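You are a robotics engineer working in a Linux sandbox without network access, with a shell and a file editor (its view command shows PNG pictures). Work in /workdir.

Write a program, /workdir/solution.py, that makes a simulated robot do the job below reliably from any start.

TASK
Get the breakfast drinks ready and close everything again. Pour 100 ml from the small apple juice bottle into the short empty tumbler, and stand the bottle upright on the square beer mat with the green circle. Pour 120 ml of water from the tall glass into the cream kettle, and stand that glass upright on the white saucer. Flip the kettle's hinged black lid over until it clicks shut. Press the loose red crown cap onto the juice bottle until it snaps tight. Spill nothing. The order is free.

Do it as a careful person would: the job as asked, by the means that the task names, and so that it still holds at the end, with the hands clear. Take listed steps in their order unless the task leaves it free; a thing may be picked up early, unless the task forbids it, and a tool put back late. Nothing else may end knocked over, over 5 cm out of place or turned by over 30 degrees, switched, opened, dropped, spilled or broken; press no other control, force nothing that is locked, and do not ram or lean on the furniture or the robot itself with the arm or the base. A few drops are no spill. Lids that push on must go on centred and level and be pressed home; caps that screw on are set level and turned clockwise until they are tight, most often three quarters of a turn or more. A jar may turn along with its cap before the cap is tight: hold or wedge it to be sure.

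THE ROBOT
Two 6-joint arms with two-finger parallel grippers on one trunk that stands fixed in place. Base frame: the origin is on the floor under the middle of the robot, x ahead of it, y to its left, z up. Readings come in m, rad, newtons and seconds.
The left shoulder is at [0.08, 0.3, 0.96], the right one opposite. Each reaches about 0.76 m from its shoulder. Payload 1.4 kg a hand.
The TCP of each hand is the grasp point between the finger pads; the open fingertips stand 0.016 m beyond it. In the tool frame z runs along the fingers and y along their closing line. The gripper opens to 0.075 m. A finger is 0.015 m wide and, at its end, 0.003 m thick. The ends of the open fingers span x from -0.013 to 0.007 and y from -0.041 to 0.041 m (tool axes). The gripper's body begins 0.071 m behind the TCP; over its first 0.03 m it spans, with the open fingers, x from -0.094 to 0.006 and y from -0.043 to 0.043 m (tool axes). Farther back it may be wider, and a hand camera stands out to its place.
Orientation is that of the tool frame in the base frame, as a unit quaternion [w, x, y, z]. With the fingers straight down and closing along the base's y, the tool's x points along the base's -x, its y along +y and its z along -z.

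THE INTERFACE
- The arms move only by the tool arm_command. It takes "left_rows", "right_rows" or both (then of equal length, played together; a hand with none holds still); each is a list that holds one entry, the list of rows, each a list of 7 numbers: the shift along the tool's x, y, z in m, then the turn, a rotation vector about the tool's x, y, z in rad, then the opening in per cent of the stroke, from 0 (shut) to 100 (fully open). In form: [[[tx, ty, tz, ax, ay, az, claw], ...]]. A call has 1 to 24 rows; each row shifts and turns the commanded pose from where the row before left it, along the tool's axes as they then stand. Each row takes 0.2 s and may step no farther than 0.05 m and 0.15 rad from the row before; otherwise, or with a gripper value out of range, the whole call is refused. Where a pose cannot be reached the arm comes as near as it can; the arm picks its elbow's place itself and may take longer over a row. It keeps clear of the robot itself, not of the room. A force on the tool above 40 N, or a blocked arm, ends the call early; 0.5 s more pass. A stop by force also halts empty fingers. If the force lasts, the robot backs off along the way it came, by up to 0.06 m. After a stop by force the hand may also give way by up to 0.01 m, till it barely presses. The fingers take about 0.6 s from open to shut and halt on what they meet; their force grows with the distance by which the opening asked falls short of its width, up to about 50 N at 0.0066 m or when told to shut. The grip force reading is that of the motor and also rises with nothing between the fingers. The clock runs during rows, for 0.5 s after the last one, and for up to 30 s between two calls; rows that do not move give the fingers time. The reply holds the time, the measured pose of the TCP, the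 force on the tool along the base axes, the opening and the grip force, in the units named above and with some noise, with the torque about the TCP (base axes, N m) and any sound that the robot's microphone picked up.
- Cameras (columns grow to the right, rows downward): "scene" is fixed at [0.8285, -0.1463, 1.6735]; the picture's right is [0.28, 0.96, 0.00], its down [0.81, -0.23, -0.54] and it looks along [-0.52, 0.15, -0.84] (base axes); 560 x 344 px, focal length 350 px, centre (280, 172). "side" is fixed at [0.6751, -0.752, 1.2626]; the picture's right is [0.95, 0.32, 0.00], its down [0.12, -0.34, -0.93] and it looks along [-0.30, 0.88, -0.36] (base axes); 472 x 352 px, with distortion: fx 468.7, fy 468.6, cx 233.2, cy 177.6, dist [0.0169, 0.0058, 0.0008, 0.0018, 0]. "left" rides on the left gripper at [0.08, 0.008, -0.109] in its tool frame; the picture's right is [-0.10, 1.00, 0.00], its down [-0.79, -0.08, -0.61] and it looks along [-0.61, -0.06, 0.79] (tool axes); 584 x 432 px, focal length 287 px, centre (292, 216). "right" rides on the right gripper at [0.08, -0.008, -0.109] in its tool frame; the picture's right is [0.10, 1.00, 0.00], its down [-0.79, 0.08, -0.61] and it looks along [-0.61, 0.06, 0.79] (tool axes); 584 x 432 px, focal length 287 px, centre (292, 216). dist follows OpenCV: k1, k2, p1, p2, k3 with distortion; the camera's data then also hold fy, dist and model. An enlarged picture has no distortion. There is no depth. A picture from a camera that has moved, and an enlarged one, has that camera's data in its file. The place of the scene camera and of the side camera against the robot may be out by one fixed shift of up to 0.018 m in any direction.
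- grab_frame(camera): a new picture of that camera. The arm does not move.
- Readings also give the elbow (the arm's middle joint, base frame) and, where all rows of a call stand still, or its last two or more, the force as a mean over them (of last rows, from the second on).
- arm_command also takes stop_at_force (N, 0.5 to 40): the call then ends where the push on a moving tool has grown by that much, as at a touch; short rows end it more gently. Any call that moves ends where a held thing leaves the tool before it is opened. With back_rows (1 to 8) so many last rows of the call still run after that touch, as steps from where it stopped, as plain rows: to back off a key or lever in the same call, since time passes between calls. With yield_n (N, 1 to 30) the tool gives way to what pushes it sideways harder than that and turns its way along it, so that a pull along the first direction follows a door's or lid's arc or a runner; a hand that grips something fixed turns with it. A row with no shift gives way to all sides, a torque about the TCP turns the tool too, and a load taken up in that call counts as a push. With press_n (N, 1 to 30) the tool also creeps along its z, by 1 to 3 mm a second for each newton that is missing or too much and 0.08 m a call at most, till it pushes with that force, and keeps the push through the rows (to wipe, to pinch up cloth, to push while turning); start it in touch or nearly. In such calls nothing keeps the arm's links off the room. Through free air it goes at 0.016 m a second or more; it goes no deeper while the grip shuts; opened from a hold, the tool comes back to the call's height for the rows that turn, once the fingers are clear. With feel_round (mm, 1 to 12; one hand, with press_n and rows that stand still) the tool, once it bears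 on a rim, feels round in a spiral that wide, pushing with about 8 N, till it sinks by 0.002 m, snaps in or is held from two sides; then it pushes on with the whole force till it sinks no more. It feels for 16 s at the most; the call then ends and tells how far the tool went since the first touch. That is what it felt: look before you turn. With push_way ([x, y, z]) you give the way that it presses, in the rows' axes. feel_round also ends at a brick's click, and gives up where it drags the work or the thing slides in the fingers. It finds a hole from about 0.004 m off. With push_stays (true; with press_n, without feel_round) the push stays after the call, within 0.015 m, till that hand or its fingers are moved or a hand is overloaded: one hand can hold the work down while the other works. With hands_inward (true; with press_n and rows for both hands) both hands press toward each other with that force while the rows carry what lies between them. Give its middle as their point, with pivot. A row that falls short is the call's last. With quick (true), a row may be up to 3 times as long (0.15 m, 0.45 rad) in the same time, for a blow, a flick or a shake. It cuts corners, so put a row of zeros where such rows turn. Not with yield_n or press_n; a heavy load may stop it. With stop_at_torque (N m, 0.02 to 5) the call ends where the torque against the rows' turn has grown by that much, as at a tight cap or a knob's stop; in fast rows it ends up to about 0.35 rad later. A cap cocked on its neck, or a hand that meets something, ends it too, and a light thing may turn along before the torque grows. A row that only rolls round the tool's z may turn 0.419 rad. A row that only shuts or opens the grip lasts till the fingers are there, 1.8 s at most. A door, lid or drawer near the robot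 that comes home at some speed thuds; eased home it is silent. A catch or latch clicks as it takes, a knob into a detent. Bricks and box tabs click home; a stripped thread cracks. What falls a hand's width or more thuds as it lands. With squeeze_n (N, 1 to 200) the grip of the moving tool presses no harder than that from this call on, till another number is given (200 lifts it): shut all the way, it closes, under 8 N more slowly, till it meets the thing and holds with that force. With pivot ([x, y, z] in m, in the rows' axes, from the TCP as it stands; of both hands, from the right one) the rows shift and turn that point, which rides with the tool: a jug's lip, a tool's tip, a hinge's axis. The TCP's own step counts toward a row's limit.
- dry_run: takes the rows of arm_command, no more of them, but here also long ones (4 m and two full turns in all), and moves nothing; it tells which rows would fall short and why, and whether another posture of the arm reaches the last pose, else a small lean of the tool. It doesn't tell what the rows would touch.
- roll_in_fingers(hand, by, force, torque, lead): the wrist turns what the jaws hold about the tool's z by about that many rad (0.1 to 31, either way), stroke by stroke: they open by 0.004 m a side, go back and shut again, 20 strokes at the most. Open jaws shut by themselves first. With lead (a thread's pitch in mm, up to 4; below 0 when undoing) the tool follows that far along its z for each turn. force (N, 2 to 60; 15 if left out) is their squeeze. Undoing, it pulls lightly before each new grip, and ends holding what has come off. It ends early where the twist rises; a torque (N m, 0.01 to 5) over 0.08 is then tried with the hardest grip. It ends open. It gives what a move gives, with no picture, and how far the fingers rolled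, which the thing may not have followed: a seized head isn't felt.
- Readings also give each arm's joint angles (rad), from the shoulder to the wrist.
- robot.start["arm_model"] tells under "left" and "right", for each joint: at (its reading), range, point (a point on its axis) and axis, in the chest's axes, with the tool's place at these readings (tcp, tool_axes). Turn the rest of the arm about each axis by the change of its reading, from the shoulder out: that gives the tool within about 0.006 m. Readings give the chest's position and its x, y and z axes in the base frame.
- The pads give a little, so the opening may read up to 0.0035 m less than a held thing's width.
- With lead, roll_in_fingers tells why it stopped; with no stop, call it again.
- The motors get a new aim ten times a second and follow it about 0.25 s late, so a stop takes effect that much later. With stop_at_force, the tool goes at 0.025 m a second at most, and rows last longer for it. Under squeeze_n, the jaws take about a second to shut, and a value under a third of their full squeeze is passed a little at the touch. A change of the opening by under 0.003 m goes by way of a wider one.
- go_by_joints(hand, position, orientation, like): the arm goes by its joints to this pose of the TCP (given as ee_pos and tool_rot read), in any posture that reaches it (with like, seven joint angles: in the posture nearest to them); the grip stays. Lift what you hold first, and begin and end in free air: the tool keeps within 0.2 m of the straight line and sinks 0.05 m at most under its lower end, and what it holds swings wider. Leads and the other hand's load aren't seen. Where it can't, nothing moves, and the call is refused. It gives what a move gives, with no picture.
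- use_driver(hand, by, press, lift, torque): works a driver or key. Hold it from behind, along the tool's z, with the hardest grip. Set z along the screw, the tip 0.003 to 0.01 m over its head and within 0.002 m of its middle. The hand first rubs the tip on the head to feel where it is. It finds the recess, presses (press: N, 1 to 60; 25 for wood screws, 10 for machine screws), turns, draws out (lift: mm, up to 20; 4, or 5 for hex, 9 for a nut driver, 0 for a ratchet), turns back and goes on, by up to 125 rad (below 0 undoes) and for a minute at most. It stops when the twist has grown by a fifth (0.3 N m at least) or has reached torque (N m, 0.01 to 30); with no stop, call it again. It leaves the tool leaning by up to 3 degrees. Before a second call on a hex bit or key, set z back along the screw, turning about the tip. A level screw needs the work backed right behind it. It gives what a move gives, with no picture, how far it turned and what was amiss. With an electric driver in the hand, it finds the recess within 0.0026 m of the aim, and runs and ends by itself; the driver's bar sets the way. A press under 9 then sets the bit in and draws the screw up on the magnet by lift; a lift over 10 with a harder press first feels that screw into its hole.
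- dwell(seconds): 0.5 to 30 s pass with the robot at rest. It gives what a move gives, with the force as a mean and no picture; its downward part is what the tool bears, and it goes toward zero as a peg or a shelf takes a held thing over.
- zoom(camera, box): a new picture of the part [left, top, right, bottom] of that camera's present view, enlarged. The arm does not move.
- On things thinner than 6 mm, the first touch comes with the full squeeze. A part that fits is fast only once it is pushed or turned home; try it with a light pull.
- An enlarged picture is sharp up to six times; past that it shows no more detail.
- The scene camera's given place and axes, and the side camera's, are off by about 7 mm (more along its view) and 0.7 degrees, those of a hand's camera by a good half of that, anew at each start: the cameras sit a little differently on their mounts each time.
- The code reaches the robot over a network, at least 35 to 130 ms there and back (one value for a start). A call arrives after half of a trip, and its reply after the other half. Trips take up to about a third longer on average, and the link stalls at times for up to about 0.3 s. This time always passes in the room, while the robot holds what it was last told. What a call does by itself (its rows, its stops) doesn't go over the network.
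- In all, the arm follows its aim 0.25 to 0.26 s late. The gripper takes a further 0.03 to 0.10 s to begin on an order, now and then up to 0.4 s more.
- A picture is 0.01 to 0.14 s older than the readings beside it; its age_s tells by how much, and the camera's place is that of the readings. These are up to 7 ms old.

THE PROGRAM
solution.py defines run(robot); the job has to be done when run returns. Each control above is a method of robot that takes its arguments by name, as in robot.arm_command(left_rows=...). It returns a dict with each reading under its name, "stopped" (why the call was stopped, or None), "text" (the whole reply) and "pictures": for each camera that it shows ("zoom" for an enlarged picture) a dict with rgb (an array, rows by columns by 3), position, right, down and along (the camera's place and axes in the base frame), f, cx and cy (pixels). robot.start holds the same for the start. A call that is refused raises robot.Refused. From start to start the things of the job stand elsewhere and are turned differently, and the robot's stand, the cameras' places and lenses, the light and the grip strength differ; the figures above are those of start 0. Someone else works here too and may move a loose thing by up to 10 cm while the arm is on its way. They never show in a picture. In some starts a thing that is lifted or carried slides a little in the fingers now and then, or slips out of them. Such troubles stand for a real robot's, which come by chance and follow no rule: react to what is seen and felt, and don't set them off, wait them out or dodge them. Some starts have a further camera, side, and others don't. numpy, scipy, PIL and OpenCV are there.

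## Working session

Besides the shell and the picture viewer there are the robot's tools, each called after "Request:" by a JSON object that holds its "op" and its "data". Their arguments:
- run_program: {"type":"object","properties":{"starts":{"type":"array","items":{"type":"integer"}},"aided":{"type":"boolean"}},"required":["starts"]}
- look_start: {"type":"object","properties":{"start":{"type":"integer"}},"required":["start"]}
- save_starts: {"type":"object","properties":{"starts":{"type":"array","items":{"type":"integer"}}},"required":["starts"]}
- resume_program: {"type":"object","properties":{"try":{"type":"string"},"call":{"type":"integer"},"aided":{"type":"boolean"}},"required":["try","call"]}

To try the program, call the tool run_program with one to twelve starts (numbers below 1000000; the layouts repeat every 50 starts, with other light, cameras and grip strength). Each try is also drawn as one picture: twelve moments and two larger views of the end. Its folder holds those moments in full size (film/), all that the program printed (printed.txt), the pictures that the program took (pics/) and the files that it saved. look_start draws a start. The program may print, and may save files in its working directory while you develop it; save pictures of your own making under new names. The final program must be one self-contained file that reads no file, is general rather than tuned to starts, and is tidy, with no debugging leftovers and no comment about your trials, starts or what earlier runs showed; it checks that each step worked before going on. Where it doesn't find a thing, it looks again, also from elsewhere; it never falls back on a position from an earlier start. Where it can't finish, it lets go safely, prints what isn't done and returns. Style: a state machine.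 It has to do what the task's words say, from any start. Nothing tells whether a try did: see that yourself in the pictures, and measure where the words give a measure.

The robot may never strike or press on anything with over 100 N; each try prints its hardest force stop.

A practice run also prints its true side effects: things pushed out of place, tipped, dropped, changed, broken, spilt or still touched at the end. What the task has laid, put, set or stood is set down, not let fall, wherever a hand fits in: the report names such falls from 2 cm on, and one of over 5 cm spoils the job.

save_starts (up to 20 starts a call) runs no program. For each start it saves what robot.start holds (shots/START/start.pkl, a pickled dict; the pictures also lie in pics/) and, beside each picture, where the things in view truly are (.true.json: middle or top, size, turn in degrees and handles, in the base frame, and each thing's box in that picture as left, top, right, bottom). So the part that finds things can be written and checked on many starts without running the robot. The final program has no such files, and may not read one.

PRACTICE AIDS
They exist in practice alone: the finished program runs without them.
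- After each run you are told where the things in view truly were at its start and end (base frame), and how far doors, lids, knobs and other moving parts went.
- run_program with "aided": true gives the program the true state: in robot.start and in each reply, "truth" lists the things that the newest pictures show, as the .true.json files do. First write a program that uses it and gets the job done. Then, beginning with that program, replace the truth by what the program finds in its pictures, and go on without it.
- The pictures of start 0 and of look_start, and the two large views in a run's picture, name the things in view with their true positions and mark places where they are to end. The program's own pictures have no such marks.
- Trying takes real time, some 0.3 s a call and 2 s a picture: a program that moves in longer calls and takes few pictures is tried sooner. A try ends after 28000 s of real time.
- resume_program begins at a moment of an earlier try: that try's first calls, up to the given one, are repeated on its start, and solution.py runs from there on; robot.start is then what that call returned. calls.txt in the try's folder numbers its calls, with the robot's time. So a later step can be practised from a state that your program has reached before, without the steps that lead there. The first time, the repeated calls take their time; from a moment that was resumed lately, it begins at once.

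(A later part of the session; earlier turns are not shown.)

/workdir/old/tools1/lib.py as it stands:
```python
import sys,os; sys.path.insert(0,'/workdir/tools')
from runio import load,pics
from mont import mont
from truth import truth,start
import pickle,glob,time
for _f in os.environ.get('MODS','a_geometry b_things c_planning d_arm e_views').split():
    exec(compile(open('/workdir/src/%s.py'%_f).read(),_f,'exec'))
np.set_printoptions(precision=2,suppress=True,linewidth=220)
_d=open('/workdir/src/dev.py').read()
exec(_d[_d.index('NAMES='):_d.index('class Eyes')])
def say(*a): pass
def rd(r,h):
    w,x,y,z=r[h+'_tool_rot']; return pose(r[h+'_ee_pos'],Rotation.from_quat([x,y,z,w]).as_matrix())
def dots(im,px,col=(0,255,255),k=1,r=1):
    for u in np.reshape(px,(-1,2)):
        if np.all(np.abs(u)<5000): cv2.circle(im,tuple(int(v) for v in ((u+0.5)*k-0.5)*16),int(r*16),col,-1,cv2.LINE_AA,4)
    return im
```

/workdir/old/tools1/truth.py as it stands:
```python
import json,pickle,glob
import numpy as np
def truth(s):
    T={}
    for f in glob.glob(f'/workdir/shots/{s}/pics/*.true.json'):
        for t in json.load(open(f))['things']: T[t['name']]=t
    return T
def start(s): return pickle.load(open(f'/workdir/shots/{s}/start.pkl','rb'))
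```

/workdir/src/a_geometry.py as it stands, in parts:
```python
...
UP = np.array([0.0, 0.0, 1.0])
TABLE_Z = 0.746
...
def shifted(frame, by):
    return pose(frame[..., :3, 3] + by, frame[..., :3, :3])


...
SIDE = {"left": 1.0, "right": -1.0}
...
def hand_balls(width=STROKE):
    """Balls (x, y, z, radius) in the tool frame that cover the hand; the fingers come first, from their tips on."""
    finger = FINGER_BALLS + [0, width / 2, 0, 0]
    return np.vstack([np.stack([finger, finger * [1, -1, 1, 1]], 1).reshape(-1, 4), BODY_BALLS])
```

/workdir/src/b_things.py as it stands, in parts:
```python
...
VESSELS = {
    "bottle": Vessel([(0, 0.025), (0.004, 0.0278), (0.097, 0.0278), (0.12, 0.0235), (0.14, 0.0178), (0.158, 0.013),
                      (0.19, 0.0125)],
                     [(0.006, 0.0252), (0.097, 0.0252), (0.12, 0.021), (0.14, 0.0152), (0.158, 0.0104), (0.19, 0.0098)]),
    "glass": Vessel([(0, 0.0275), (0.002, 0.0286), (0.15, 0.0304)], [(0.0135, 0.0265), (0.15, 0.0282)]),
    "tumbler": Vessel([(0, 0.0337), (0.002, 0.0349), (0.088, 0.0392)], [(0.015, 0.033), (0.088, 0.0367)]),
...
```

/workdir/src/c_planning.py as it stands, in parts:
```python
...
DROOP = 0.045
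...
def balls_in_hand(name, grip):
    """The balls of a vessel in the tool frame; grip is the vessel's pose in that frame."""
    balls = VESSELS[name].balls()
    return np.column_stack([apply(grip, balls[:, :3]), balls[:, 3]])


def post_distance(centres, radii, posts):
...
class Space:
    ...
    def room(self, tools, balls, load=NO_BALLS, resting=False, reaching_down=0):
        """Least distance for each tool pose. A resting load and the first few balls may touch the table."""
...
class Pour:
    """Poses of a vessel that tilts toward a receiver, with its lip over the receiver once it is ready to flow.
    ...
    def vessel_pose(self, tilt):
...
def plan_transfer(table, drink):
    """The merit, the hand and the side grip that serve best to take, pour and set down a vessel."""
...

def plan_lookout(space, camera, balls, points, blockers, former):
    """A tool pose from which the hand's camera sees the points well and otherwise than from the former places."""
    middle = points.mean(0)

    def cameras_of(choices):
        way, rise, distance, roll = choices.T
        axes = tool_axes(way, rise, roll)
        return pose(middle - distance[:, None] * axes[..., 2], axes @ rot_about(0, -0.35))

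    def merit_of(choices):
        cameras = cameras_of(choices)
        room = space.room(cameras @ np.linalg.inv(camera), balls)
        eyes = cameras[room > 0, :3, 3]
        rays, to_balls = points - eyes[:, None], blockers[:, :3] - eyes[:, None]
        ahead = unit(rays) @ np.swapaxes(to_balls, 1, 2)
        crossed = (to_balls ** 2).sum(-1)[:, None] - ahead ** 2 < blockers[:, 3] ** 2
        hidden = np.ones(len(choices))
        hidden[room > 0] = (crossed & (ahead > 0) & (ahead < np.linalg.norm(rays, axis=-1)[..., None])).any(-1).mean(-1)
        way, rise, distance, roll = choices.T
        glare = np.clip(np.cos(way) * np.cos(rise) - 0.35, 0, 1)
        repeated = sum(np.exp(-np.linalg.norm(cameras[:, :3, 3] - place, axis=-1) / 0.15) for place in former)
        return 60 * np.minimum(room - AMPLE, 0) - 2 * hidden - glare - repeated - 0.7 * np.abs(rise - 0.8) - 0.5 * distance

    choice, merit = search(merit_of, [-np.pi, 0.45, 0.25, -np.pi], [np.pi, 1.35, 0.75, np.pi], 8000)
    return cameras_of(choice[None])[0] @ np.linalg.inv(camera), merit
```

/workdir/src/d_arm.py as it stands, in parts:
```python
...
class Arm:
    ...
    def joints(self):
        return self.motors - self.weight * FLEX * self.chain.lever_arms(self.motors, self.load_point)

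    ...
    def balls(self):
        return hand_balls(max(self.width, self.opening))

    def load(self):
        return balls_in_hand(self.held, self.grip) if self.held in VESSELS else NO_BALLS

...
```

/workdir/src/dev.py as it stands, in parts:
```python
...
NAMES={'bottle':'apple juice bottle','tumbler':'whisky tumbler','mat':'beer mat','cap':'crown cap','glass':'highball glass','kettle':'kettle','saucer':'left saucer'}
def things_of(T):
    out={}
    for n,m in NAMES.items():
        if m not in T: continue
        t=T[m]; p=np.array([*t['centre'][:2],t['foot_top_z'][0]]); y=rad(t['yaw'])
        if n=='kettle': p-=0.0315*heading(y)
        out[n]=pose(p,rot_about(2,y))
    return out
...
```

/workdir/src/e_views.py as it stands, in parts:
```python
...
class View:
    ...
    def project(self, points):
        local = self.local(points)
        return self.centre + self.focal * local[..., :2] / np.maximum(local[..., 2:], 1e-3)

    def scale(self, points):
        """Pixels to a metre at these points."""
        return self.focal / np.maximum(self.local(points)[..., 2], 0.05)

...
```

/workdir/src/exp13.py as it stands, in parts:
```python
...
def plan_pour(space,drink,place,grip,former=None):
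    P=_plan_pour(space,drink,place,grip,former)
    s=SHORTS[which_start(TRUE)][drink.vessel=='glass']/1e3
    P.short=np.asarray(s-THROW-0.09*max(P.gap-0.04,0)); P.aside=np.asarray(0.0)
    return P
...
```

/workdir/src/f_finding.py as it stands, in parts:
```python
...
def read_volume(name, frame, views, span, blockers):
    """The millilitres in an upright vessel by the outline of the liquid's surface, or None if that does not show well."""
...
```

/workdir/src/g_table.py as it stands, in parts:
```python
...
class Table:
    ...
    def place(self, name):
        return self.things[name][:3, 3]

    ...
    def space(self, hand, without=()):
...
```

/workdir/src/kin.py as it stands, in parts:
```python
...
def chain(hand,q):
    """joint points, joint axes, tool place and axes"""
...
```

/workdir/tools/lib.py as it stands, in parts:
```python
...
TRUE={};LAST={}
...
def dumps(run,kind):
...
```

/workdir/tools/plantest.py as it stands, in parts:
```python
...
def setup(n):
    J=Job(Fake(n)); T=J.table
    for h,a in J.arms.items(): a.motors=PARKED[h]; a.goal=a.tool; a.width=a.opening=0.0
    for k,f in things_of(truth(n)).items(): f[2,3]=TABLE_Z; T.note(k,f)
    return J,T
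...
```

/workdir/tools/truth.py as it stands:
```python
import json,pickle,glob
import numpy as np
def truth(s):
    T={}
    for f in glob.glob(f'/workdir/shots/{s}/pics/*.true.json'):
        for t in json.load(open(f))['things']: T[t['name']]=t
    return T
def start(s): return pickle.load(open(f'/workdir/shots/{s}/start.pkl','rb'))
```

```bash
cd /workdir && for r in runs/019_* runs/018_*; do echo -n "$(basename $r): "; grep -h "PULSE" $r/out.txt | awk '{ if(!($3 in s)) {s[$3]=1; printf "%s %s ",$3,$NF}}'; echo; done | paste - - ; W=180 tools/lg 019_start20 100 150 "MOVED\|lift\|locate\|presence"
```

```text
019_start0: glass 193.3 bottle 213.7 	019_start16: glass 190.9 bottle 215.9 
019_start20: glass 193.9 bottle 215.6 	019_start23: glass 193.9 bottle 216.7 
019_start3: bottle 217.0 glass 192.7 	019_start5: glass 193.3 bottle 217.4 
019_start6: bottle 216.7 glass 193.3 	019_start7: glass 194.5 bottle 217.0 
018_start1: bottle 216.3 glass 193.9 	018_start12: bottle 216.7 glass 194.5 
018_start15: bottle 214.8 glass 193.3 	018_start17: glass 193.9 bottle 215.9 
018_start18: glass 193.9 bottle 218.1 	018_start2: bottle 217.0 glass 192.7 
018_start22: glass 192.1 bottle 216.7 	018_start26: bottle 217.7 
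018_start3: glass 192.7 bottle 216.3 	018_start34: bottle 218.1 
018_start6: bottle 217.4 glass 193.3 	018_start9: glass 198.7 bottle 215.6 
[106] down: tool err [0.0, 0.6, -0.1] true err [1.5, -4.1, -1.1, 'tilt 0.5/1']
[108] STATE clear_hands glass t 168.8
[110] STATE choose glass t 175.8
[110] STATE check_drink glass t 175.8
[114] standing off by [1.4] true [0.3, -5.9]
[114] STATE clear_hands glass t 175.8
[114] STATE choose glass t 175.8
[114] STATE _skip lid t 175.8
[114] STATE clear_hands lid t 175.8
[114] STATE choose lid t 175.8
[114] STATE check_drink bottle t 175.8
[118] standing off by [140.2] true [-118.7, 77.9]
[118] STATE take_vessel bottle t 175.8
[119] plan bottle left [22.2] [4.7, 0.0, 80.2] pitch 21
[130] grasp bottle width 0.0556 tool err [-0.2, 0.9, -0.6]
[136] grip bottle swing 0 slide 0 q 0.60 seen 0.88 err [-2.4, 0.1, -0.6, 'tilt 0.3/1']
[136] STATE carry_to_receiver bottle t 197.0
[139] pour plan [32.3] way/turn [-104. 90.] [76.1, -11.7, 0.0]
[140] STATE pour_pulse bottle t 202.0
[146] before ready: tool err [-0.1, 0.3, 1.5] tilt miss -0.39
[147] ready: tool err [0.1, -1.0, 0.0] tilt miss 0.01 true err [-4.1, -3.7, -4.7, 'tilt 69.0/69']
[147] PULSE bottle peak 87.34 error 0.00 expect 75.0 from 215.6
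[147] LIP bottle short/aside/over [7.9, 0.5, 92.3]
```

```bash
cd /workdir && W=250 tools/lg 019_start20 147 175 "lift\|locate\|presence" | head -30; cat > /tmp/v1.py <<'E'
exec(open('/workdir/tools/lib.py').read())
ims=[]
for e in dumps('019_start20','level'):
    if e['call']>140:
        for v in e['views']: ims.append(cv2.resize(v.rgb,(420,420)))
for e in dumps('019_start20','grip'):
    if e['call']>140:
        for v in e['views']: ims.append(cv2.resize(v.rgb,(420,420)))
cv2.imwrite('/tmp/a.png',np.hstack(ims[:3])[...,::-1])
E
python3 /tmp/v1.py
```

```text
[147] ready: tool err [0.1, -1.0, 0.0] tilt miss 0.01 true err [-4.1, -3.7, -4.7, 'tilt 69.0/69']
[147] PULSE bottle peak 87.34 error 0.00 expect 75.0 from 215.6
[147] LIP bottle short/aside/over [7.9, 0.5, 92.3]
[151] level tumbler ['scene'] 0.0440 103.7 ml q 0.80 seen 1.00 rival 0.77
[151] POURED bottle 103.7 (expected 75.0) error now 1.96
[151] STATE carry_to_stand bottle t 219.8
[154] stand plan [21.4]
[156] grip bottle swing 0 slide 0 q 0.63 seen 0.91 err [-1.9, -4.9, 1.7, 'tilt 0.5/1']
[163] down: tool err [2.2, -0.1, 1.4] true err [-2.8, -4.3, 0.3, 'tilt 1.3/1']
[165] STATE clear_hands bottle t 232.4
[167] STATE choose bottle t 238.9
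[167] STATE check_drink bottle t 238.9
[171] standing off by [4.1] true [-6.7, -3.1]
[171] STATE clear_hands bottle t 238.9
[171] STATE choose bottle t 238.9
[171] STATE _skip cap t 238.9
[171] STATE clear_hands cap t 238.9
[171] STATE choose cap t 238.9
[171] STATE check_drink glass t 238.9
[175] standing off by [1.4] true [0.3, -5.9]
[175] STATE clear_hands glass t 238.9
[175] STATE choose glass t 238.9
[175] STATE check_drink bottle t 238.9
```

View /tmp/a.png

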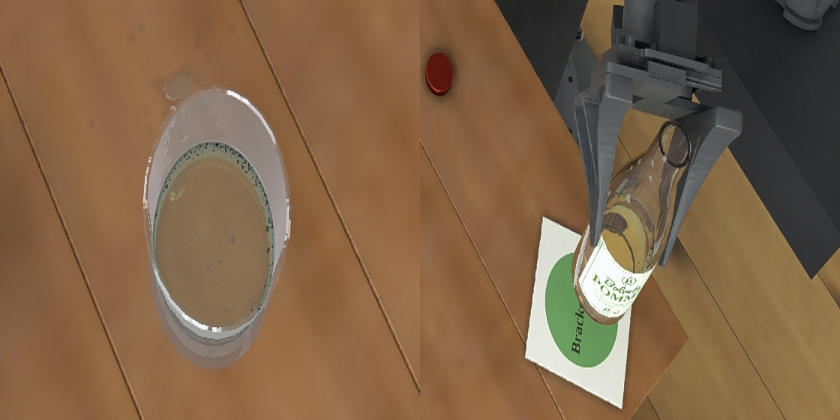

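```bash
cd /workdir && cat > /tmp/v2.py <<'E'
exec(open('/workdir/tools/lib.py').read())
ims=[]
for run in sys.argv[1:]:
  for e in dumps(run,'level'):
    if e['name']=='tumbler':
        v=e['views'][0]; c=v.project(e['frame'][:3,3]+0.045*UP); r=int(0.062*v.scale(e['frame'][:3,3])); x,y=c.round().astype(int)
        im=cv2.resize(v.rgb[max(y-r,0):y+r,max(x-r,0):x+r],(300,300),interpolation=cv2.INTER_AREA)
        def say(*a): global txt; txt=a[-1]
        def dump(*a,**k): pass
        read_volume('tumbler',e['frame'],e['views'],e['span'],e['blockers'])
        cv2.putText(im,run[:3]+'_'+run[9:]+' '+txt[7:15]+txt[-10:],(2,14),0,0.5,(255,255,0),1); ims.append(im)
while len(ims)%4: ims.append(0*ims[0])
cv2.imwrite('/tmp/a.png',np.vstack([np.hstack(ims[i:i+4]) for i in range(0,len(ims),4)])[...,::-1])
E
python3 /tmp/v2.py 019_start20 019_start3 019_start5 019_start6 019_start7 018_start26 019_start16
```

```text
(no output)
```

View /tmp/a.png

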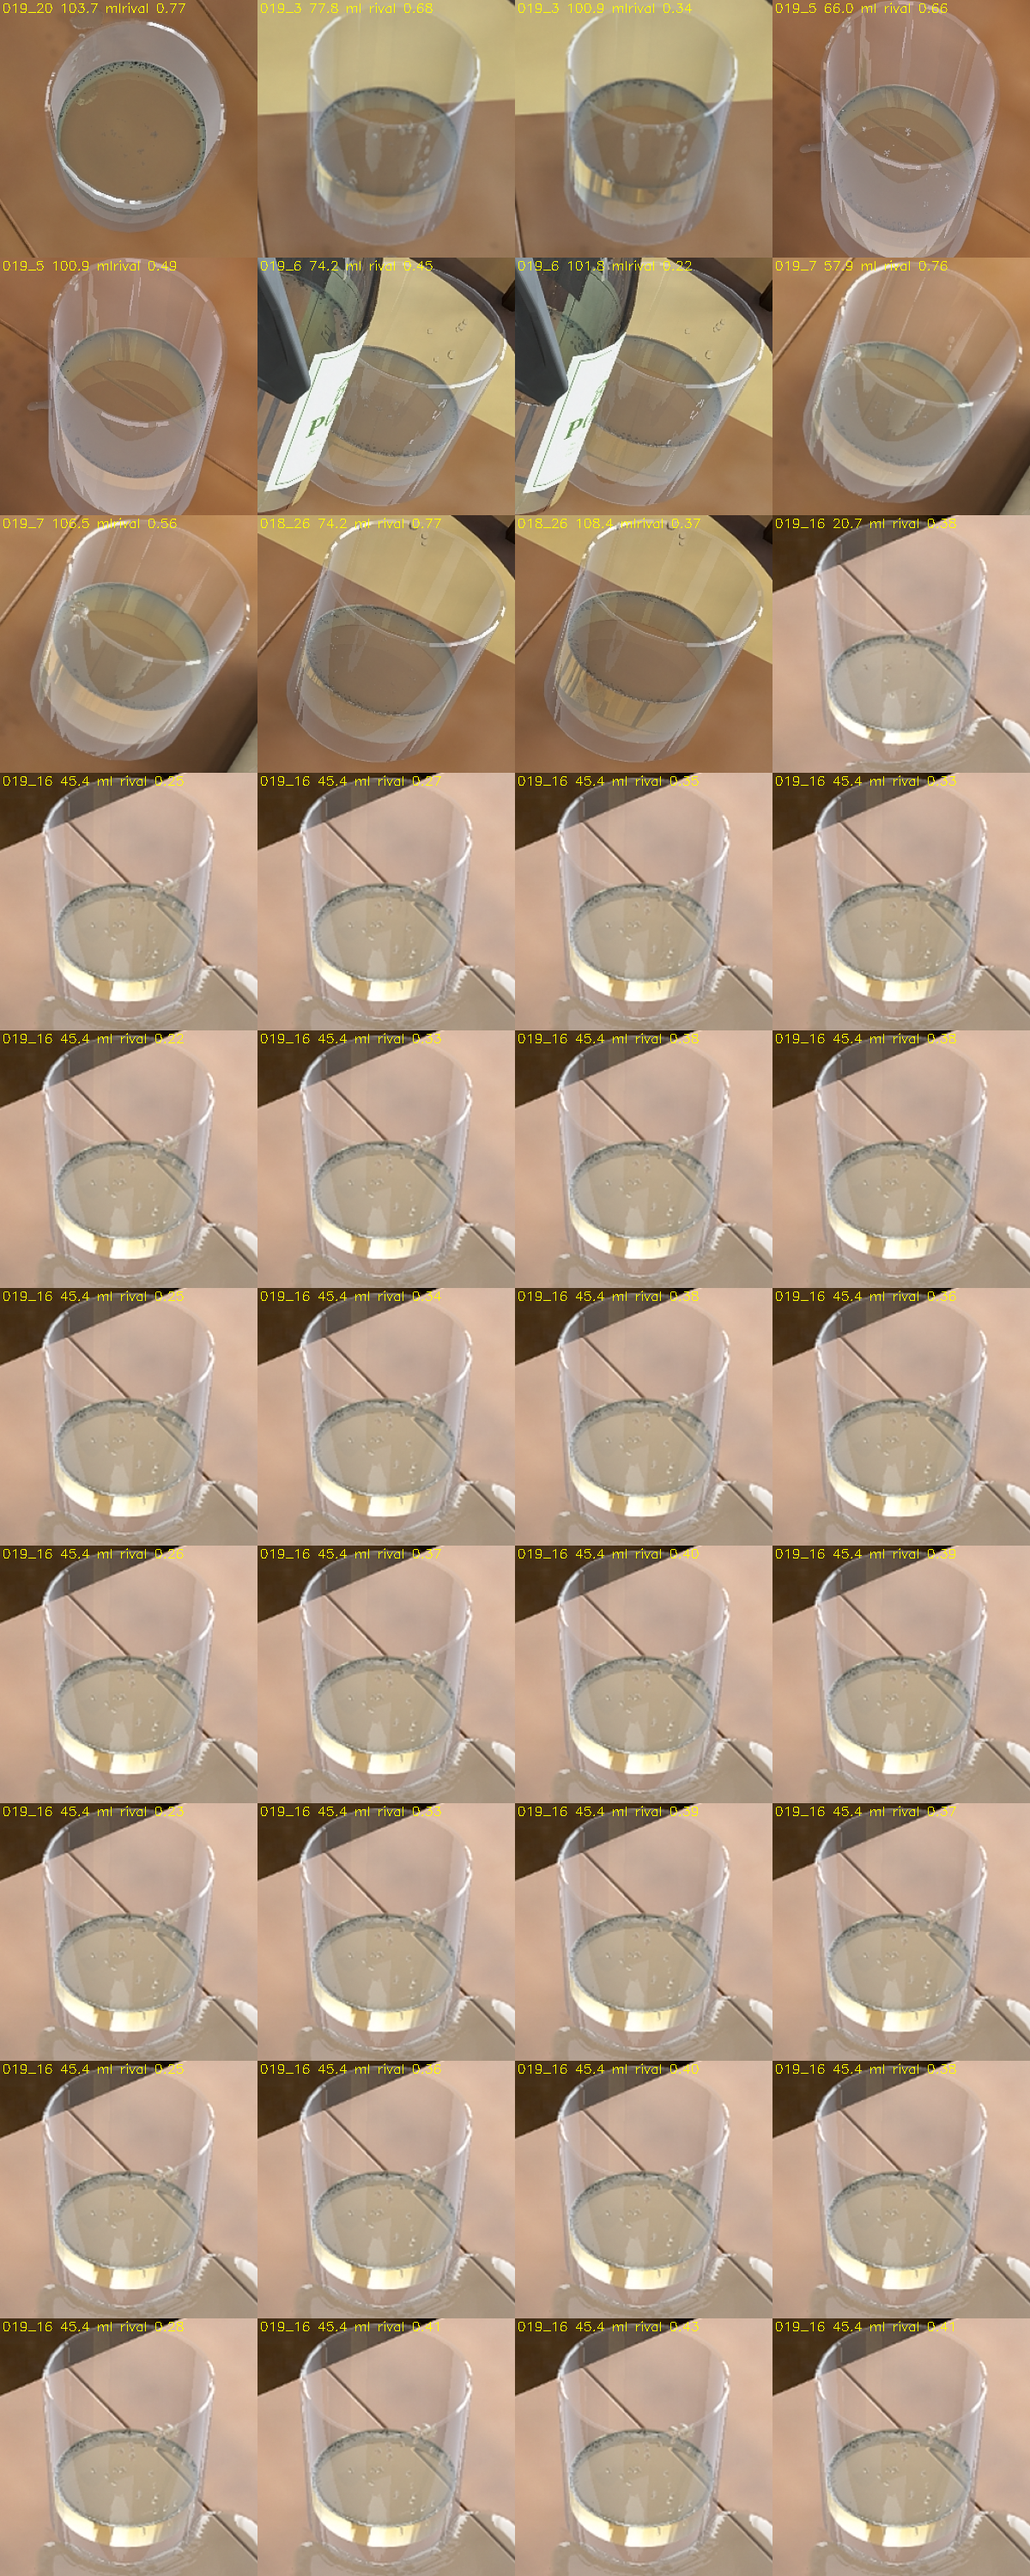

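```bash
cd /workdir && cat > tools/final_levels.py <<'E'
exec(open('/workdir/tools/lib.py').read())
import re
def dump(*a,**k): pass
for p in sorted(glob.glob('/workdir/runs/'+sys.argv[1])):
    run=os.path.basename(p); txt=open(p+'/out.txt').read(); out=run+' '
    got={n:re.findall(r'POURED %s ([\d.]+)'%n,txt) for n in ('bottle','glass')}; c0={n:re.findall(r'PULSE %s .* from ([\d.]+)'%n,txt) for n in got}
    last={}
    for e in dumps(run,'locate'):
        if e['reach'][0]==0.035 and e['name'] in ('tumbler','bottle','glass'): last[e['name']]=(e,things_of(TRUE))
    for name,src in (('tumbler','bottle'),('bottle','bottle'),('glass','glass')):
        if not got[src]: continue
        e,T=last[name]
        def say(*a): global line; line=a[-1]
        read_volume(name,T[name],e['views'],(30,160),e['blockers']); w=line.split(); v=float(w[1])
        out+='| %s told %s now %.1f q%s r%s '%(name[0],got[src][-1],v if name=='tumbler' else float(c0[src][0])-v,w[4],w[-1])
        if name=='tumbler': d=e['views'][0].camera[:3,3]-T[name][:3,3]; out+='zen %.0f '%np.degrees(np.arctan2(np.hypot(*d[:2]),d[2]))
    print(out)
E
export OMP_NUM_THREADS=1; python3 tools/final_levels.py '019_*' & python3 tools/final_levels.py '018_*' > /tmp/o2; wait; cat /tmp/o2
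```

```text
019_start0 | t told 100.9 now 97.2 q0.62 r0.73 zen 27 | b told 100.9 now 54.1 q0.29 r0.89 | g told 128.5 now 128.4 q0.74 r0.79 
019_start16 | t told 20.7 now 39.2 q0.58 r0.41 zen 47 | b told 20.7 now 157.5 q0.34 r0.92 | g told 120.4 now 42.5 q0.31 r0.89 
019_start20 | t told 103.7 now 103.7 q0.80 r0.84 zen 13 | b told 103.7 now 68.0 q0.39 r0.84 | g told 120.0 now 121.1 q0.75 r0.59 
019_start23 | t told 97.2 now 96.3 q0.65 r0.66 zen 44 | b told 97.2 now 103.5 q0.62 r0.67 | g told 119.4 now 118.3 q0.73 r0.54 
019_start3 | t told 100.9 now 100.0 q0.74 r0.65 zen 42 | b told 100.9 now 103.3 q0.31 r0.91 | g told 116.5 now 103.4 q0.75 r0.80 
019_start5 | t told 100.9 now 103.7 q0.69 r0.63 zen 32 | b told 100.9 now 116.7 q0.45 r0.68 | g told 126.8 now 126.2 q0.79 r0.48 
019_start6 | t told 101.8 now 103.7 q0.60 r0.66 zen 45 | b told 101.8 now 108.0 q0.38 r0.55 | g told 120.5 now 120.5 q0.76 r0.73 
019_start7 | t told 106.5 now 105.6 q0.65 r0.67 zen 37 | b told 106.5 now 112.8 q0.41 r0.76 | g told 125.7 now 126.2 q0.70 r0.66 
018_start1 | t told 101.8 now 92.6 q0.72 r0.78 zen 38 | b told 101.8 now 113.1 q0.43 r0.69 | g told 135.9 now 135.8 q0.74 r0.81 
018_start12 | t told 101.8 now 101.8 q0.55 r0.43 zen 49 | b told 101.8 now 122.4 q0.51 r0.71 | g told 126.8 now 129.6 q0.76 r0.59 
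018_start15 | t told 98.1 now 97.2 q0.69 r0.69 zen 33 | b told 98.1 now 96.1 q0.46 r0.80 | g told 121.1 now 117.1 q0.70 r0.76 
018_start17 | t told 103.7 now 101.8 q0.64 r0.65 zen 35 | b told 103.7 now 88.2 q0.39 r0.67 | g told 128.5 now 127.3 q0.70 r0.56 
018_start18 | t told 101.8 now 103.7 q0.60 r0.64 zen 30 | b told 101.8 now 123.8 q0.67 r0.66 | g told 128.5 now 125.6 q0.79 r0.25 
018_start2 | t told 103.7 now 105.6 q0.57 r0.40 zen 50 | b told 103.7 now 61.4 q0.45 r0.63 | g told 121.1 now 120.5 q0.74 r0.48 
018_start22 | t told 105.6 now 105.6 q0.62 r0.67 zen 43 | b told 105.6 now 110.5 q0.48 r0.93 | g told 115.9 now 125.5 q0.75 r0.53 
018_start26 | t told 108.4 now 105.6 q0.63 r0.68 zen 45 | b told 108.4 now 61.6 q0.32 r0.67 
018_start3 | t told 103.7 now 103.7 q0.78 r0.62 zen 42 | b told 103.7 now 104.6 q0.36 r0.65 | g told 126.2 now 90.7 q0.70 r0.74 
018_start34 | t told 105.6 now 106.5 q0.67 r0.40 zen 49 | b told 105.6 now 123.8 q0.47 r0.68 
018_start6 | t told 99.0 now 103.7 q0.64 r0.69 zen 45 | b told 99.0 now 107.7 q0.37 r0.53 | g told 120.5 now 118.2 q0.74 r0.63 
018_start9 | t told 102.8 now 102.8 q0.76 r0.62 zen 46 | b told 102.8 now 101.4 q0.42 r0.77 | g told 119.1 now 123.1 q0.70 r0.79 
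```

```bash
cd /workdir && cat > /tmp/s1.py <<'E'
exec(open('/workdir/tools/lib.py').read())
import re
for p in sorted(glob.glob('/workdir/runs/01[89]_*')):
    run=os.path.basename(p); txt=open(p+'/out.txt').read(); out=run[:3]+run[9:]+' '; last=None
    sw={int(a):(b,c) for a,b,c in re.findall(r'\[(\d+)\] +grip \w+ +swing (-?\d+) slide (\d+)',txt)}
    for e in dumps(run,'grip'):
        t=TRUE[NAMES[e['name']]]; f=e['first']; c=np.linalg.inv(f)@np.r_[t['centre'],1]; d=(c[:3]-[0,0,VESSELS[e['name']].height/2])*1e3
        if e['name']!=last: out+='| '+e['name'][0]+' '; last=e['name']
        out+='%.0f,%d%s '%(d[2],t['tilt'],'' if sw[e['call']]==('0','0') else '(%s,%s)'%sw[e['call']])
    print(out)
E
python3 /tmp/s1.py
```

```text
0181 | b -1,0 -2,1 -2,1 -2,1 | g -0,0 -5,5(-4,0) -6,3(-6,0) -6,1(-6,0) 
01812 | b -1,0 -1,1 -0,1 0,1 | g 0,0 0,2(-4,0) -0,2(-4,0) -1,2(-2,0) 
01815 | b 0,0 0,1 -0,0 2,0 | g 1,0 2,0 2,0 4,1 
01817 | g -0,1 -5,1 -6,7(-6,0) -7,1(-6,0) -6,5(-4,0) | b -1,0 0,1 1,0 1,0 
01818 | g -0,0 0,1(-2,0) 6,0 1,1(-2,0) | b 1,1 2,0 3,0 1,0 1,0 3,1(-2,0) 
0182 | b 0,0 2,0 2,1 5,1 | g 1,1 3,1 -1,1 3,1 -1,1 
01822 | g 1,1 -5,5(-4,0) -5,4(2,0) -5,13(2,0) -4,13 | b 1,0 -0,3(-4,0) -2,4(-8,0) -2,2(-8,0) -4,1(-8,0) 
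01826 | b 0,1 -5,4(-4,10) -5,1(-4,10) -6,2(-6,10) 
0183 | g 0,0 3,1 1,1(8,0) -5,6(-6,0) -6,5 | b 0,1 -2,2(-2,0) -1,1(-2,0) -0,0(-2,0) 
01834 | b -1,0(2,0) -0,2 -0,1 2,0 
0186 | b 1,1 1,0 0,1 2,1 | g -1,1 -2,3(-2,0) -1,2(-2,0) -1,1(-2,0) 
0189 | g 1,0 1,1 4,1 0,1 3,1 | b 1,1 -3,5(-4,0) -7,5(-2,0) -5,4 
0190 | g 0,0 1,1 1,1 -0,0 0,1 0,0 | b -0,0 2,1 -1,1 2,1 -1,0 2,1 -1,1 2,1 -1,1 
01916 | g -0,1 2,1 1,1 1,1 2,1 | b -1,1 0,1 -0,1 1,1 
01920 | g 1,1 1,1 1,1 1,1 | b 1,1 -2,1 
01923 | g 2,1 4,1 4,1 1,1 | b 1,0 -3,1 -3,0 -3,1 
0193 | b 0,0 -1,1 -0,1 -2,7(-6,0) | g 1,0 5,1 4,1(6,0) 
0195 | g 0,0 -5,2(2,10) -5,3(4,0) -10,1(4,10) -10,1(4,0) -10,1(4,10) | b 1,0 2,1 3,1 3,1 
0196 | b 1,0 0,1 -1,1 2,0 | g -0,0 2,2 1,2 2,0 
0197 | g 1,0 5,1 5,1(-2,0) 5,2 4,1(-2,0) 5,2 | b 1,1 -2,1(0,10) 1,1 -3,1 1,1 
```

```bash
cd /workdir && cat > /tmp/h1.py <<'E'
exec(open('/workdir/tools/lib.py').read())
for p in sorted(glob.glob('/workdir/runs/01[2-6]_*')):
    run=os.path.basename(p); L=load(run); n=[]
    for i,l in enumerate(L):
        rep=l[2]
        if 'left_width' in rep: S=rep
        cam=l[1].get('camera')
        if cam in SIDE and 0.05<S[cam+'_width']<0.062: n.append((i,l[0][0],round(S[cam+'_width'],3)))
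    if n: print(run,n[:8])
E
python3 /tmp/h1.py
```

```text
012_start10 [(26, 'g', 0.05), (30, 'g', 0.05)]
013_start1 [(84, 'z', 0.052)]
013_start20 [(82, 'z', 0.052)]
013_start26 [(81, 'z', 0.053)]
016_start1 [(59, 'g', 0.059), (65, 'g', 0.059), (77, 'g', 0.059), (92, 'g', 0.059), (99, 'g', 0.059)]
016_start10 [(58, 'g', 0.058), (64, 'g', 0.058), (75, 'g', 0.058), (125, 'g', 0.059), (131, 'g', 0.059), (146, 'g', 0.059), (186, 'g', 0.052), (192, 'g', 0.051)]
016_start8 [(63, 'g', 0.054), (69, 'g', 0.054), (81, 'g', 0.054), (96, 'g', 0.054), (185, 'g', 0.059), (191, 'g', 0.059), (194, 'g', 0.059), (200, 'g', 0.059)]
```

```bash
cd /workdir && cat > /tmp/h2.py <<'E'
exec(open('/workdir/tools/lib.py').read())
ims=[]
for run,idx in (('016_start1',(59,77)),('016_start8',(63,81)),('016_start10',(186,58))):
    L=load(run)
    for i in idx:
        p=L[i][2]['pictures'][L[i][1]['camera']]; ims.append(cv2.imread(p['file']))
cv2.imwrite('/tmp/a.png',np.vstack([np.hstack(ims[i:i+2]) for i in (0,2,4)]))
E
python3 /tmp/h2.py
```

```text
(no output)
```

View /tmp/a.png

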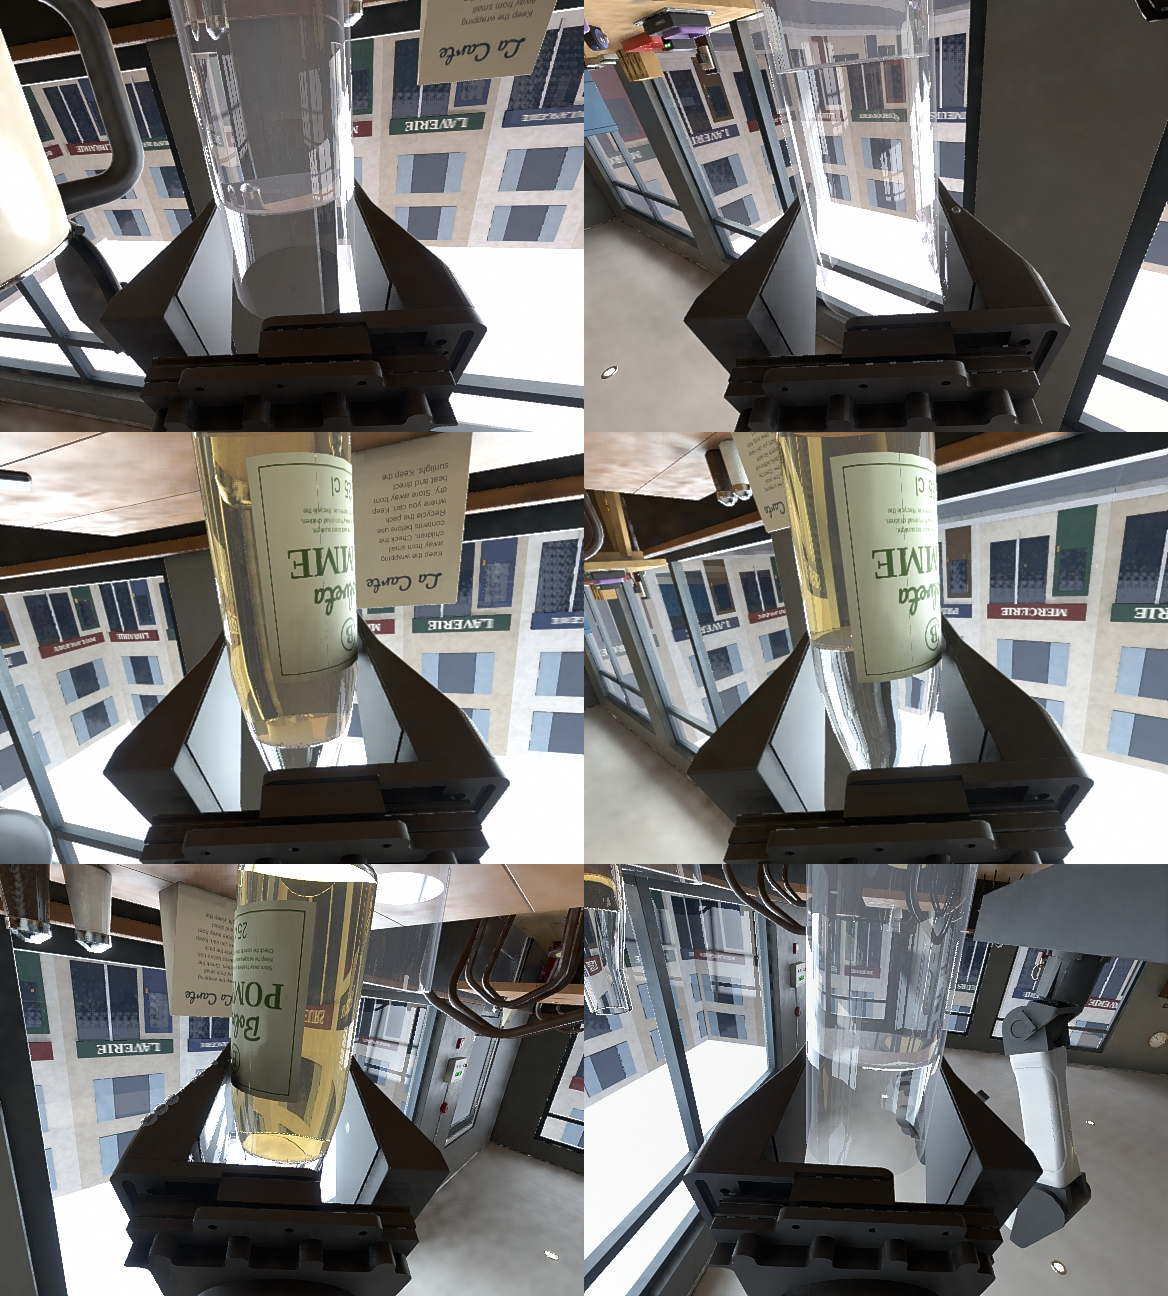

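```bash
cd /workdir && cat > /tmp/h3.py <<'E'
exec(open('/workdir/tools/lib.py').read())
for e in dumps('018_start22','grip'):
    if e['name']=='glass': print(e['call'],TRUE['highball glass'])
E
python3 /tmp/h3.py | cut -c1-330; W=200 tools/lg 019_start7 150 200 "lift\|locate\|presence\|MOVED" | grep -A6 -B6 TROUBLE; grep -B8 -A3 TROUBLE runs/018_start9/out.txt | grep -v MOVED | sed 's/  */ /g' | cut -c1-200
```

```text
59 {'name': 'highball glass', 'centre': [0.541, 0.181, 0.883], 'size': [0.06, 0.061, 0.15], 'yaw': -150.0, 'tilt': 1, 'foot_top_z': [0.808, 0.958]}
73 {'name': 'highball glass', 'centre': [0.463, -0.227, 1.068], 'size': [0.06, 0.061, 0.15], 'yaw': 171.0, 'tilt': 5, 'foot_top_z': [0.99, 1.147]}
89 {'name': 'highball glass', 'centre': [0.435, -0.204, 1.067], 'size': [0.06, 0.061, 0.15], 'yaw': -175.0, 'tilt': 4, 'foot_top_z': [0.989, 1.145]}
105 {'name': 'highball glass', 'centre': [0.433, -0.203, 1.061], 'size': [0.06, 0.061, 0.15], 'yaw': -175.0, 'tilt': 13, 'foot_top_z': [0.978, 1.143]}
112 {'name': 'highball glass', 'centre': [0.363, -0.089, 0.882], 'size': [0.06, 0.061, 0.15], 'yaw': 177.0, 'tilt': 13, 'foot_top_z': [0.799, 0.965]}
[170] LIP bottle short/aside/over [37.0, -3.9, 102.4]
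[173] grip bottle swing 0 slide 10 q 0.52 seen 0.94 err [1.9, -0.1, -7.5, 'tilt 0.2/1']
[175] level tumbler ['scene'] 0.0315 57.9 ml q 0.61 seen 1.00 rival 0.76
[175] POURED bottle 57.9 (expected 75.0) error now -1.22
[175] STATE carry_to_receiver bottle t 244.1
[178] pour plan [-18.4] way/turn [-89. 84.] [38.8, 15.5, 0.0]
[178] TROUBLE Trouble('no free way for the left hand') 
[178] STATE recover bottle t 244.1
[178] stand plan [25.2]
[185] down: tool err [-4.7, 1.8, -9.2] true err [1.0, 0.4, -10.1, 'tilt 1.6/2']
[187] STATE clear_hands bottle t 256.0
[189] STATE choose bottle t 262.1
[189] STATE check_drink bottle t 262.1
[222] cap plan left [34.9] pitch 20
[226] locate cap ['scene', 'left'] reach 0.035 moved [0.8, -0.8, 0.0] q 0.68 seen 1.73 err [-2.0, -1.8]
[226] presence cap q 0.77 seen 1.73 ratio 1.00
[234] locate cap ['scene', 'left'] reach 0.035 moved [4.0, -0.6, 0.0] q 0.73 seen 1.23 err [1.2, -1.6]
[234] presence cap q 0.66 seen 1.23 ratio 1.00
[235] locate cap ['left'] reach 0.012 moved [4.0, -0.6, 0.0] q 0.78 seen 1.00 err [1.2, -1.6]
[240] grasp cap width 0.0285 tool err [13.1, -9.9, 2.3]
[241] cap in hand [7.4, -0.2, 0.0] q 0.19 grip [7.1, -0.2, 13.2] err [-7.2, 5.5, -1.0, 'tilt 0.0/3']
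[241] TROUBLE Trouble('the cap does not sit well in the fingers') 
[241] STATE recover cap t 300.9
[249] down: tool err [-0.2, -0.6, 0.6] true err [-14.1, 9.7, -0.4, 'tilt 0.4/3']
[251] STATE clear_hands cap t 310.5
```

```bash
cd /workdir && cat tools/calls.py | head -20; python3 tools/calls.py 018_start9 227 241 left cap 2>&1 | cut -c1-200; grep -h "grasp cap\|reach 0.012\|cap in hand" runs/018_*/out.txt | sed 's/  */ /g' | awk '/reach 0.012/{printf "\n%s %s%s q%s ",$1,$8,$9,$12} /grasp/{printf "toolerr %s%s%s ",$8,$9,$10} /in hand/{if(!($1 in s)&&p)printf "hand %s%s q%s ",$5,$6,$9; p=0} /grasp/{p=1}'
```

```text
exec(open('/workdir/tools/lib.py').read())
run,a,b,h,thing=sys.argv[1],int(sys.argv[2]),int(sys.argv[3]),sys.argv[4],sys.argv[5]
L=load(run)
np.set_printoptions(precision=4)
for i in range(a,b+1):
    n,kw,r=L[i][:3]
    if h+'_ee_pos' not in r: print(i,n,kw); continue
    t={x['name']:x for x in r.get('truth') or []}
    o=t.get(NAMES[thing])
    print(i,n[:6],r.get('time'),r[h+'_ee_pos'],np.degrees(Chain(h).joints(rd(r,h))).round(1),'w',r[h+'_width'],r[h+'_finger_force'],r[h+'_contact_force'],o and (o['centre'],o.get('tilt')),(r.get('stopped') or '')[:50])
    if len(sys.argv)>6: print('    ',{k:(np.round(v,4).tolist()) for k,v in kw.items() if k!='hand'})
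227 arm_co 291.1 [0.3915, 0.0639, 0.7686] [-34.7  36.1 108.2  16.   -1.8  -0.1] w 0.0498 0.1 [-1.7, 2.3, 2.9] ([0.4, 0.06, 0.75], 0) 
228 go_by_ 291.9 [0.3901, 0.0653, 0.7655] [-34.6  36.5 108.3  16.   -1.8  -0.2] w 0.0498 0.1 [0.4, 0.3, 0.8] ([0.4, 0.06, 0.75], 0) 
229 arm_co 292.8 [0.3892, 0.0661, 0.7621] [-34.6  37.  108.2  15.9  -2.   -0.2] w 0.05 0.1 [-1.9, 1.4, 4.7] ([0.4, 0.06, 0.75], 0) 
230 go_by_ 293.6 [0.3895, 0.0667, 0.7623] [-34.5  37.  108.2  16.   -1.9  -0.1] w 0.05 0.0 [-1.7, 0.6, 7.5] ([0.4, 0.06, 0.75], 0) 
231 go_by_ 294.3 [0.3894, 0.0665, 0.7621] [-34.5  37.  108.2  15.9  -2.   -0.1] w 0.05 0.0 [-2.3, 2.0, 8.3] ([0.4, 0.06, 0.75], 0) 
232 go_by_ 295.1 [0.3891, 0.066, 0.7617] [-34.5  37.1 108.3  15.8  -2.1  -0.1] w 0.05 0.0 [-3.2, 2.7, 12.5] ([0.4, 0.06, 0.75], 0) 
233 zoom {'camera': 'scene', 'box': [208, 191, 249, 232]}
234 zoom {'camera': 'left', 'box': [179, 67, 409, 297]}
235 zoom {'camera': 'left', 'box': [179, 67, 409, 297]}
236 arm_co 297.0 [0.3903, 0.0665, 0.7615] [-34.3  37.5 107.4  16.7  -2.5   0.4] w 0.05 0.0 [-3.0, 2.3, 12.4] ([0.4, 0.06, 0.75], 0) 
237 go_by_ 297.8 [0.3905, 0.0666, 0.7614] [-34.3  37.6 107.3  16.8  -2.4   0.3] w 0.05 0.1 [-6.0, 4.3, 13.3] ([0.4, 0.06, 0.75], 0) 
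238 go_by_ 298.6 [0.3908, 0.0667, 0.7613] [-34.3  37.6 107.4  16.6  -2.3   0.2] w 0.05 0.1 [-3.7, 3.6, 16.8] ([0.4, 0.06, 0.75], 0) 
239 go_by_ 299.3 [0.3905, 0.0661, 0.7612] [-34.4  37.6 107.4  16.6  -2.2   0.2] w 0.05 0.1 [-5.2, 4.1, 18.5] ([0.4, 0.06, 0.75], 0) 
240 arm_co 300.9 [0.4074, 0.0558, 0.7613] [-34.3  38.1 107.5  11.3  -2.1  -0. ] w 0.0285 50.8 [-4.6, 3.7, 11.9] ([0.414, 0.048, 0.751], 3) 
241 zoom {'camera': 'left', 'box': [214, 84, 364, 234]}

[138] [-1.4,0.0, q0.77 toolerr [1.2,-1.4,1.4] hand [-0.4,-0.6, q0.79 
[125] [4.0,-2.0, q0.81 toolerr [-0.9,-0.1,0.6] hand [0.2,-0.8, q0.68 
[124] [3.8,-0.6, q0.84 toolerr [-0.3,-1.2,0.0] hand [-0.0,0.6, q0.82 
[226] [1.8,0.8, q0.81 toolerr [-0.5,-0.7,0.3] hand [1.6,1.0, q0.79 
[244] [5.0,-3.6, q0.83 toolerr [2.9,-3.0,2.7] hand [10.0,-0.6, q0.61 
[124] [4.0,-2.6, q0.87 toolerr [-0.7,0.1,0.4] hand [1.4,-2.0, q0.81 
[244] [2.0,-2.0, q0.82 toolerr [1.5,-0.8,1.2] hand [2.6,-0.6, q0.67 
[124] [3.4,-0.6, q0.82 toolerr [-1.1,1.4,0.6] hand [1.6,0.4, q0.76 
[264] [2.0,-1.4, q0.80 toolerr [-0.7,-1.6,1.2] hand [2.4,0.2, q0.80 
[137] [2.6,2.0, q0.82 toolerr [-1.2,-0.2,-0.1] hand [1.0,1.8, q0.78 
[126] [6.4,1.4, q0.86 toolerr [-0.1,0.9,1.8] hand [0.2,0.4, q0.78 
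[235] [4.0,-0.6, q0.78 toolerr [13.1,-9.9,2.3] hand [7.4,-0.2, q0.19 
[275] [3.4,-0.4, q0.77 toolerr [1.0,-2.4,2.2] hand [2.2,-0.2, q0.63 
```

```bash
cd /workdir && cat > /tmp/p2.py <<'E'
__name__='x'
exec(open('/workdir/tools/plantest.py').read())
for n,name in ((4,'bottle'),(8,'bottle'),(8,'glass')):
    J,T=setup(n); d=J.drinks[name]; m,hand,grip=plan_transfer(T,d); free=T.space(hand,[name])
    P=plan_pour(free,d,T.place(d.receiver),grip)
    ready,most=d.ready_tilt,d.most_tilt
    tilts = np.array([0, ready - Pour.LOWERING, 0, ready / 3, 2 * ready / 3, ready, (ready + most) / 2, most]); dr=np.arange(8)<2
    print(n,name,np.degrees(P.choice[:2]),P.gap)
    for gap in (P.gap,0.045):
        c=P.choice.copy(); c[2]=gap; Q=Pour(d,P.place,c); tools=shifted(Q.vessel_pose(tilts)@np.linalg.inv(grip),-DROOP*dr[:,None]*UP)
        hb,ld=hand_balls(0.056),balls_in_hand(name,grip); j=free.chain.joints(tools); C,R=free.chain.balls(j,np.vstack([hb,ld]))
        lab=['finger']*12+['body']*9+['motor']*3+['cam']*5+['load']*len(ld)+['wrist']*3+['fore']*5
        for k in range(8):
            fl=C[k,:,2]-TABLE_Z+0.008-R; po=np.array([post_distance(C[k,i:i+1],R[i:i+1],free.posts) for i in range(len(R))])
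            print('  gap %.0f tilt %.0f'%(gap*1e3,np.degrees(tilts[k])),'floor %.0f %s'%(fl.min()*1e3+20*dr[k],lab[fl.argmin()]),'post %.0f %s'%(po.min()*1e3+20*dr[k],lab[po.argmin()]),'room %.0f'%(free.room(tools[k:k+1],hb,ld)[0]*1e3+20*dr[k]))
E
OMP_NUM_THREADS=1 python3 /tmp/p2.py | awk 'NR<=17 || NR>34'
```

```text
4 bottle [-60.33  91.  ] 0.07864420586209013
  gap 79 tilt 0 floor 154 load post 162 load room 107
  gap 79 tilt 57 floor 108 load post 69 finger room 69
  gap 79 tilt 0 floor 179 load post 161 load room 99
  gap 79 tilt 23 floor 160 load post 151 load room 100
  gap 79 tilt 46 floor 141 load post 110 finger room 86
  gap 79 tilt 69 floor 105 load post 39 finger room 39
  gap 79 tilt 83 floor 122 finger post 37 finger room 37
  gap 79 tilt 96 floor 132 finger post 38 finger room 38
  gap 45 tilt 0 floor 120 load post 153 load room 110
  gap 45 tilt 57 floor 74 load post 42 finger room 42
  gap 45 tilt 0 floor 145 load post 143 load room 90
  gap 45 tilt 23 floor 126 load post 132 finger room 100
  gap 45 tilt 46 floor 107 load post 81 finger room 81
  gap 45 tilt 69 floor 71 load post 9 finger room 9
  gap 45 tilt 83 floor 88 finger post 4 finger room 4
  gap 45 tilt 96 floor 99 finger post 5 finger room 5
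8 glass [134.27 -89.32] 0.06610716764421001
  gap 66 tilt 0 floor 252 load post 94 load room 94
  gap 66 tilt 42 floor 211 load post 64 load room 64
  gap 66 tilt 0 floor 277 load post 102 load room 100
  gap 66 tilt 18 floor 260 load post 89 load room 89
  gap 66 tilt 36 floor 242 load post 75 finger room 75
  gap 66 tilt 54 floor 207 load post 42 load room 42
  gap 66 tilt 70 floor 231 load post 39 finger room 39
  gap 66 tilt 85 floor 244 finger post 35 load room 35
  gap 45 tilt 0 floor 231 load post 86 load room 83
  gap 45 tilt 42 floor 190 load post 49 load room 49
  gap 45 tilt 0 floor 256 load post 86 load room 86
  gap 45 tilt 18 floor 239 load post 75 load room 75
  gap 45 tilt 36 floor 221 load post 65 load room 65
  gap 45 tilt 54 floor 185 load post 28 load room 28
  gap 45 tilt 70 floor 210 load post 22 finger room 22
  gap 45 tilt 85 floor 223 finger post 19 finger room 19
```

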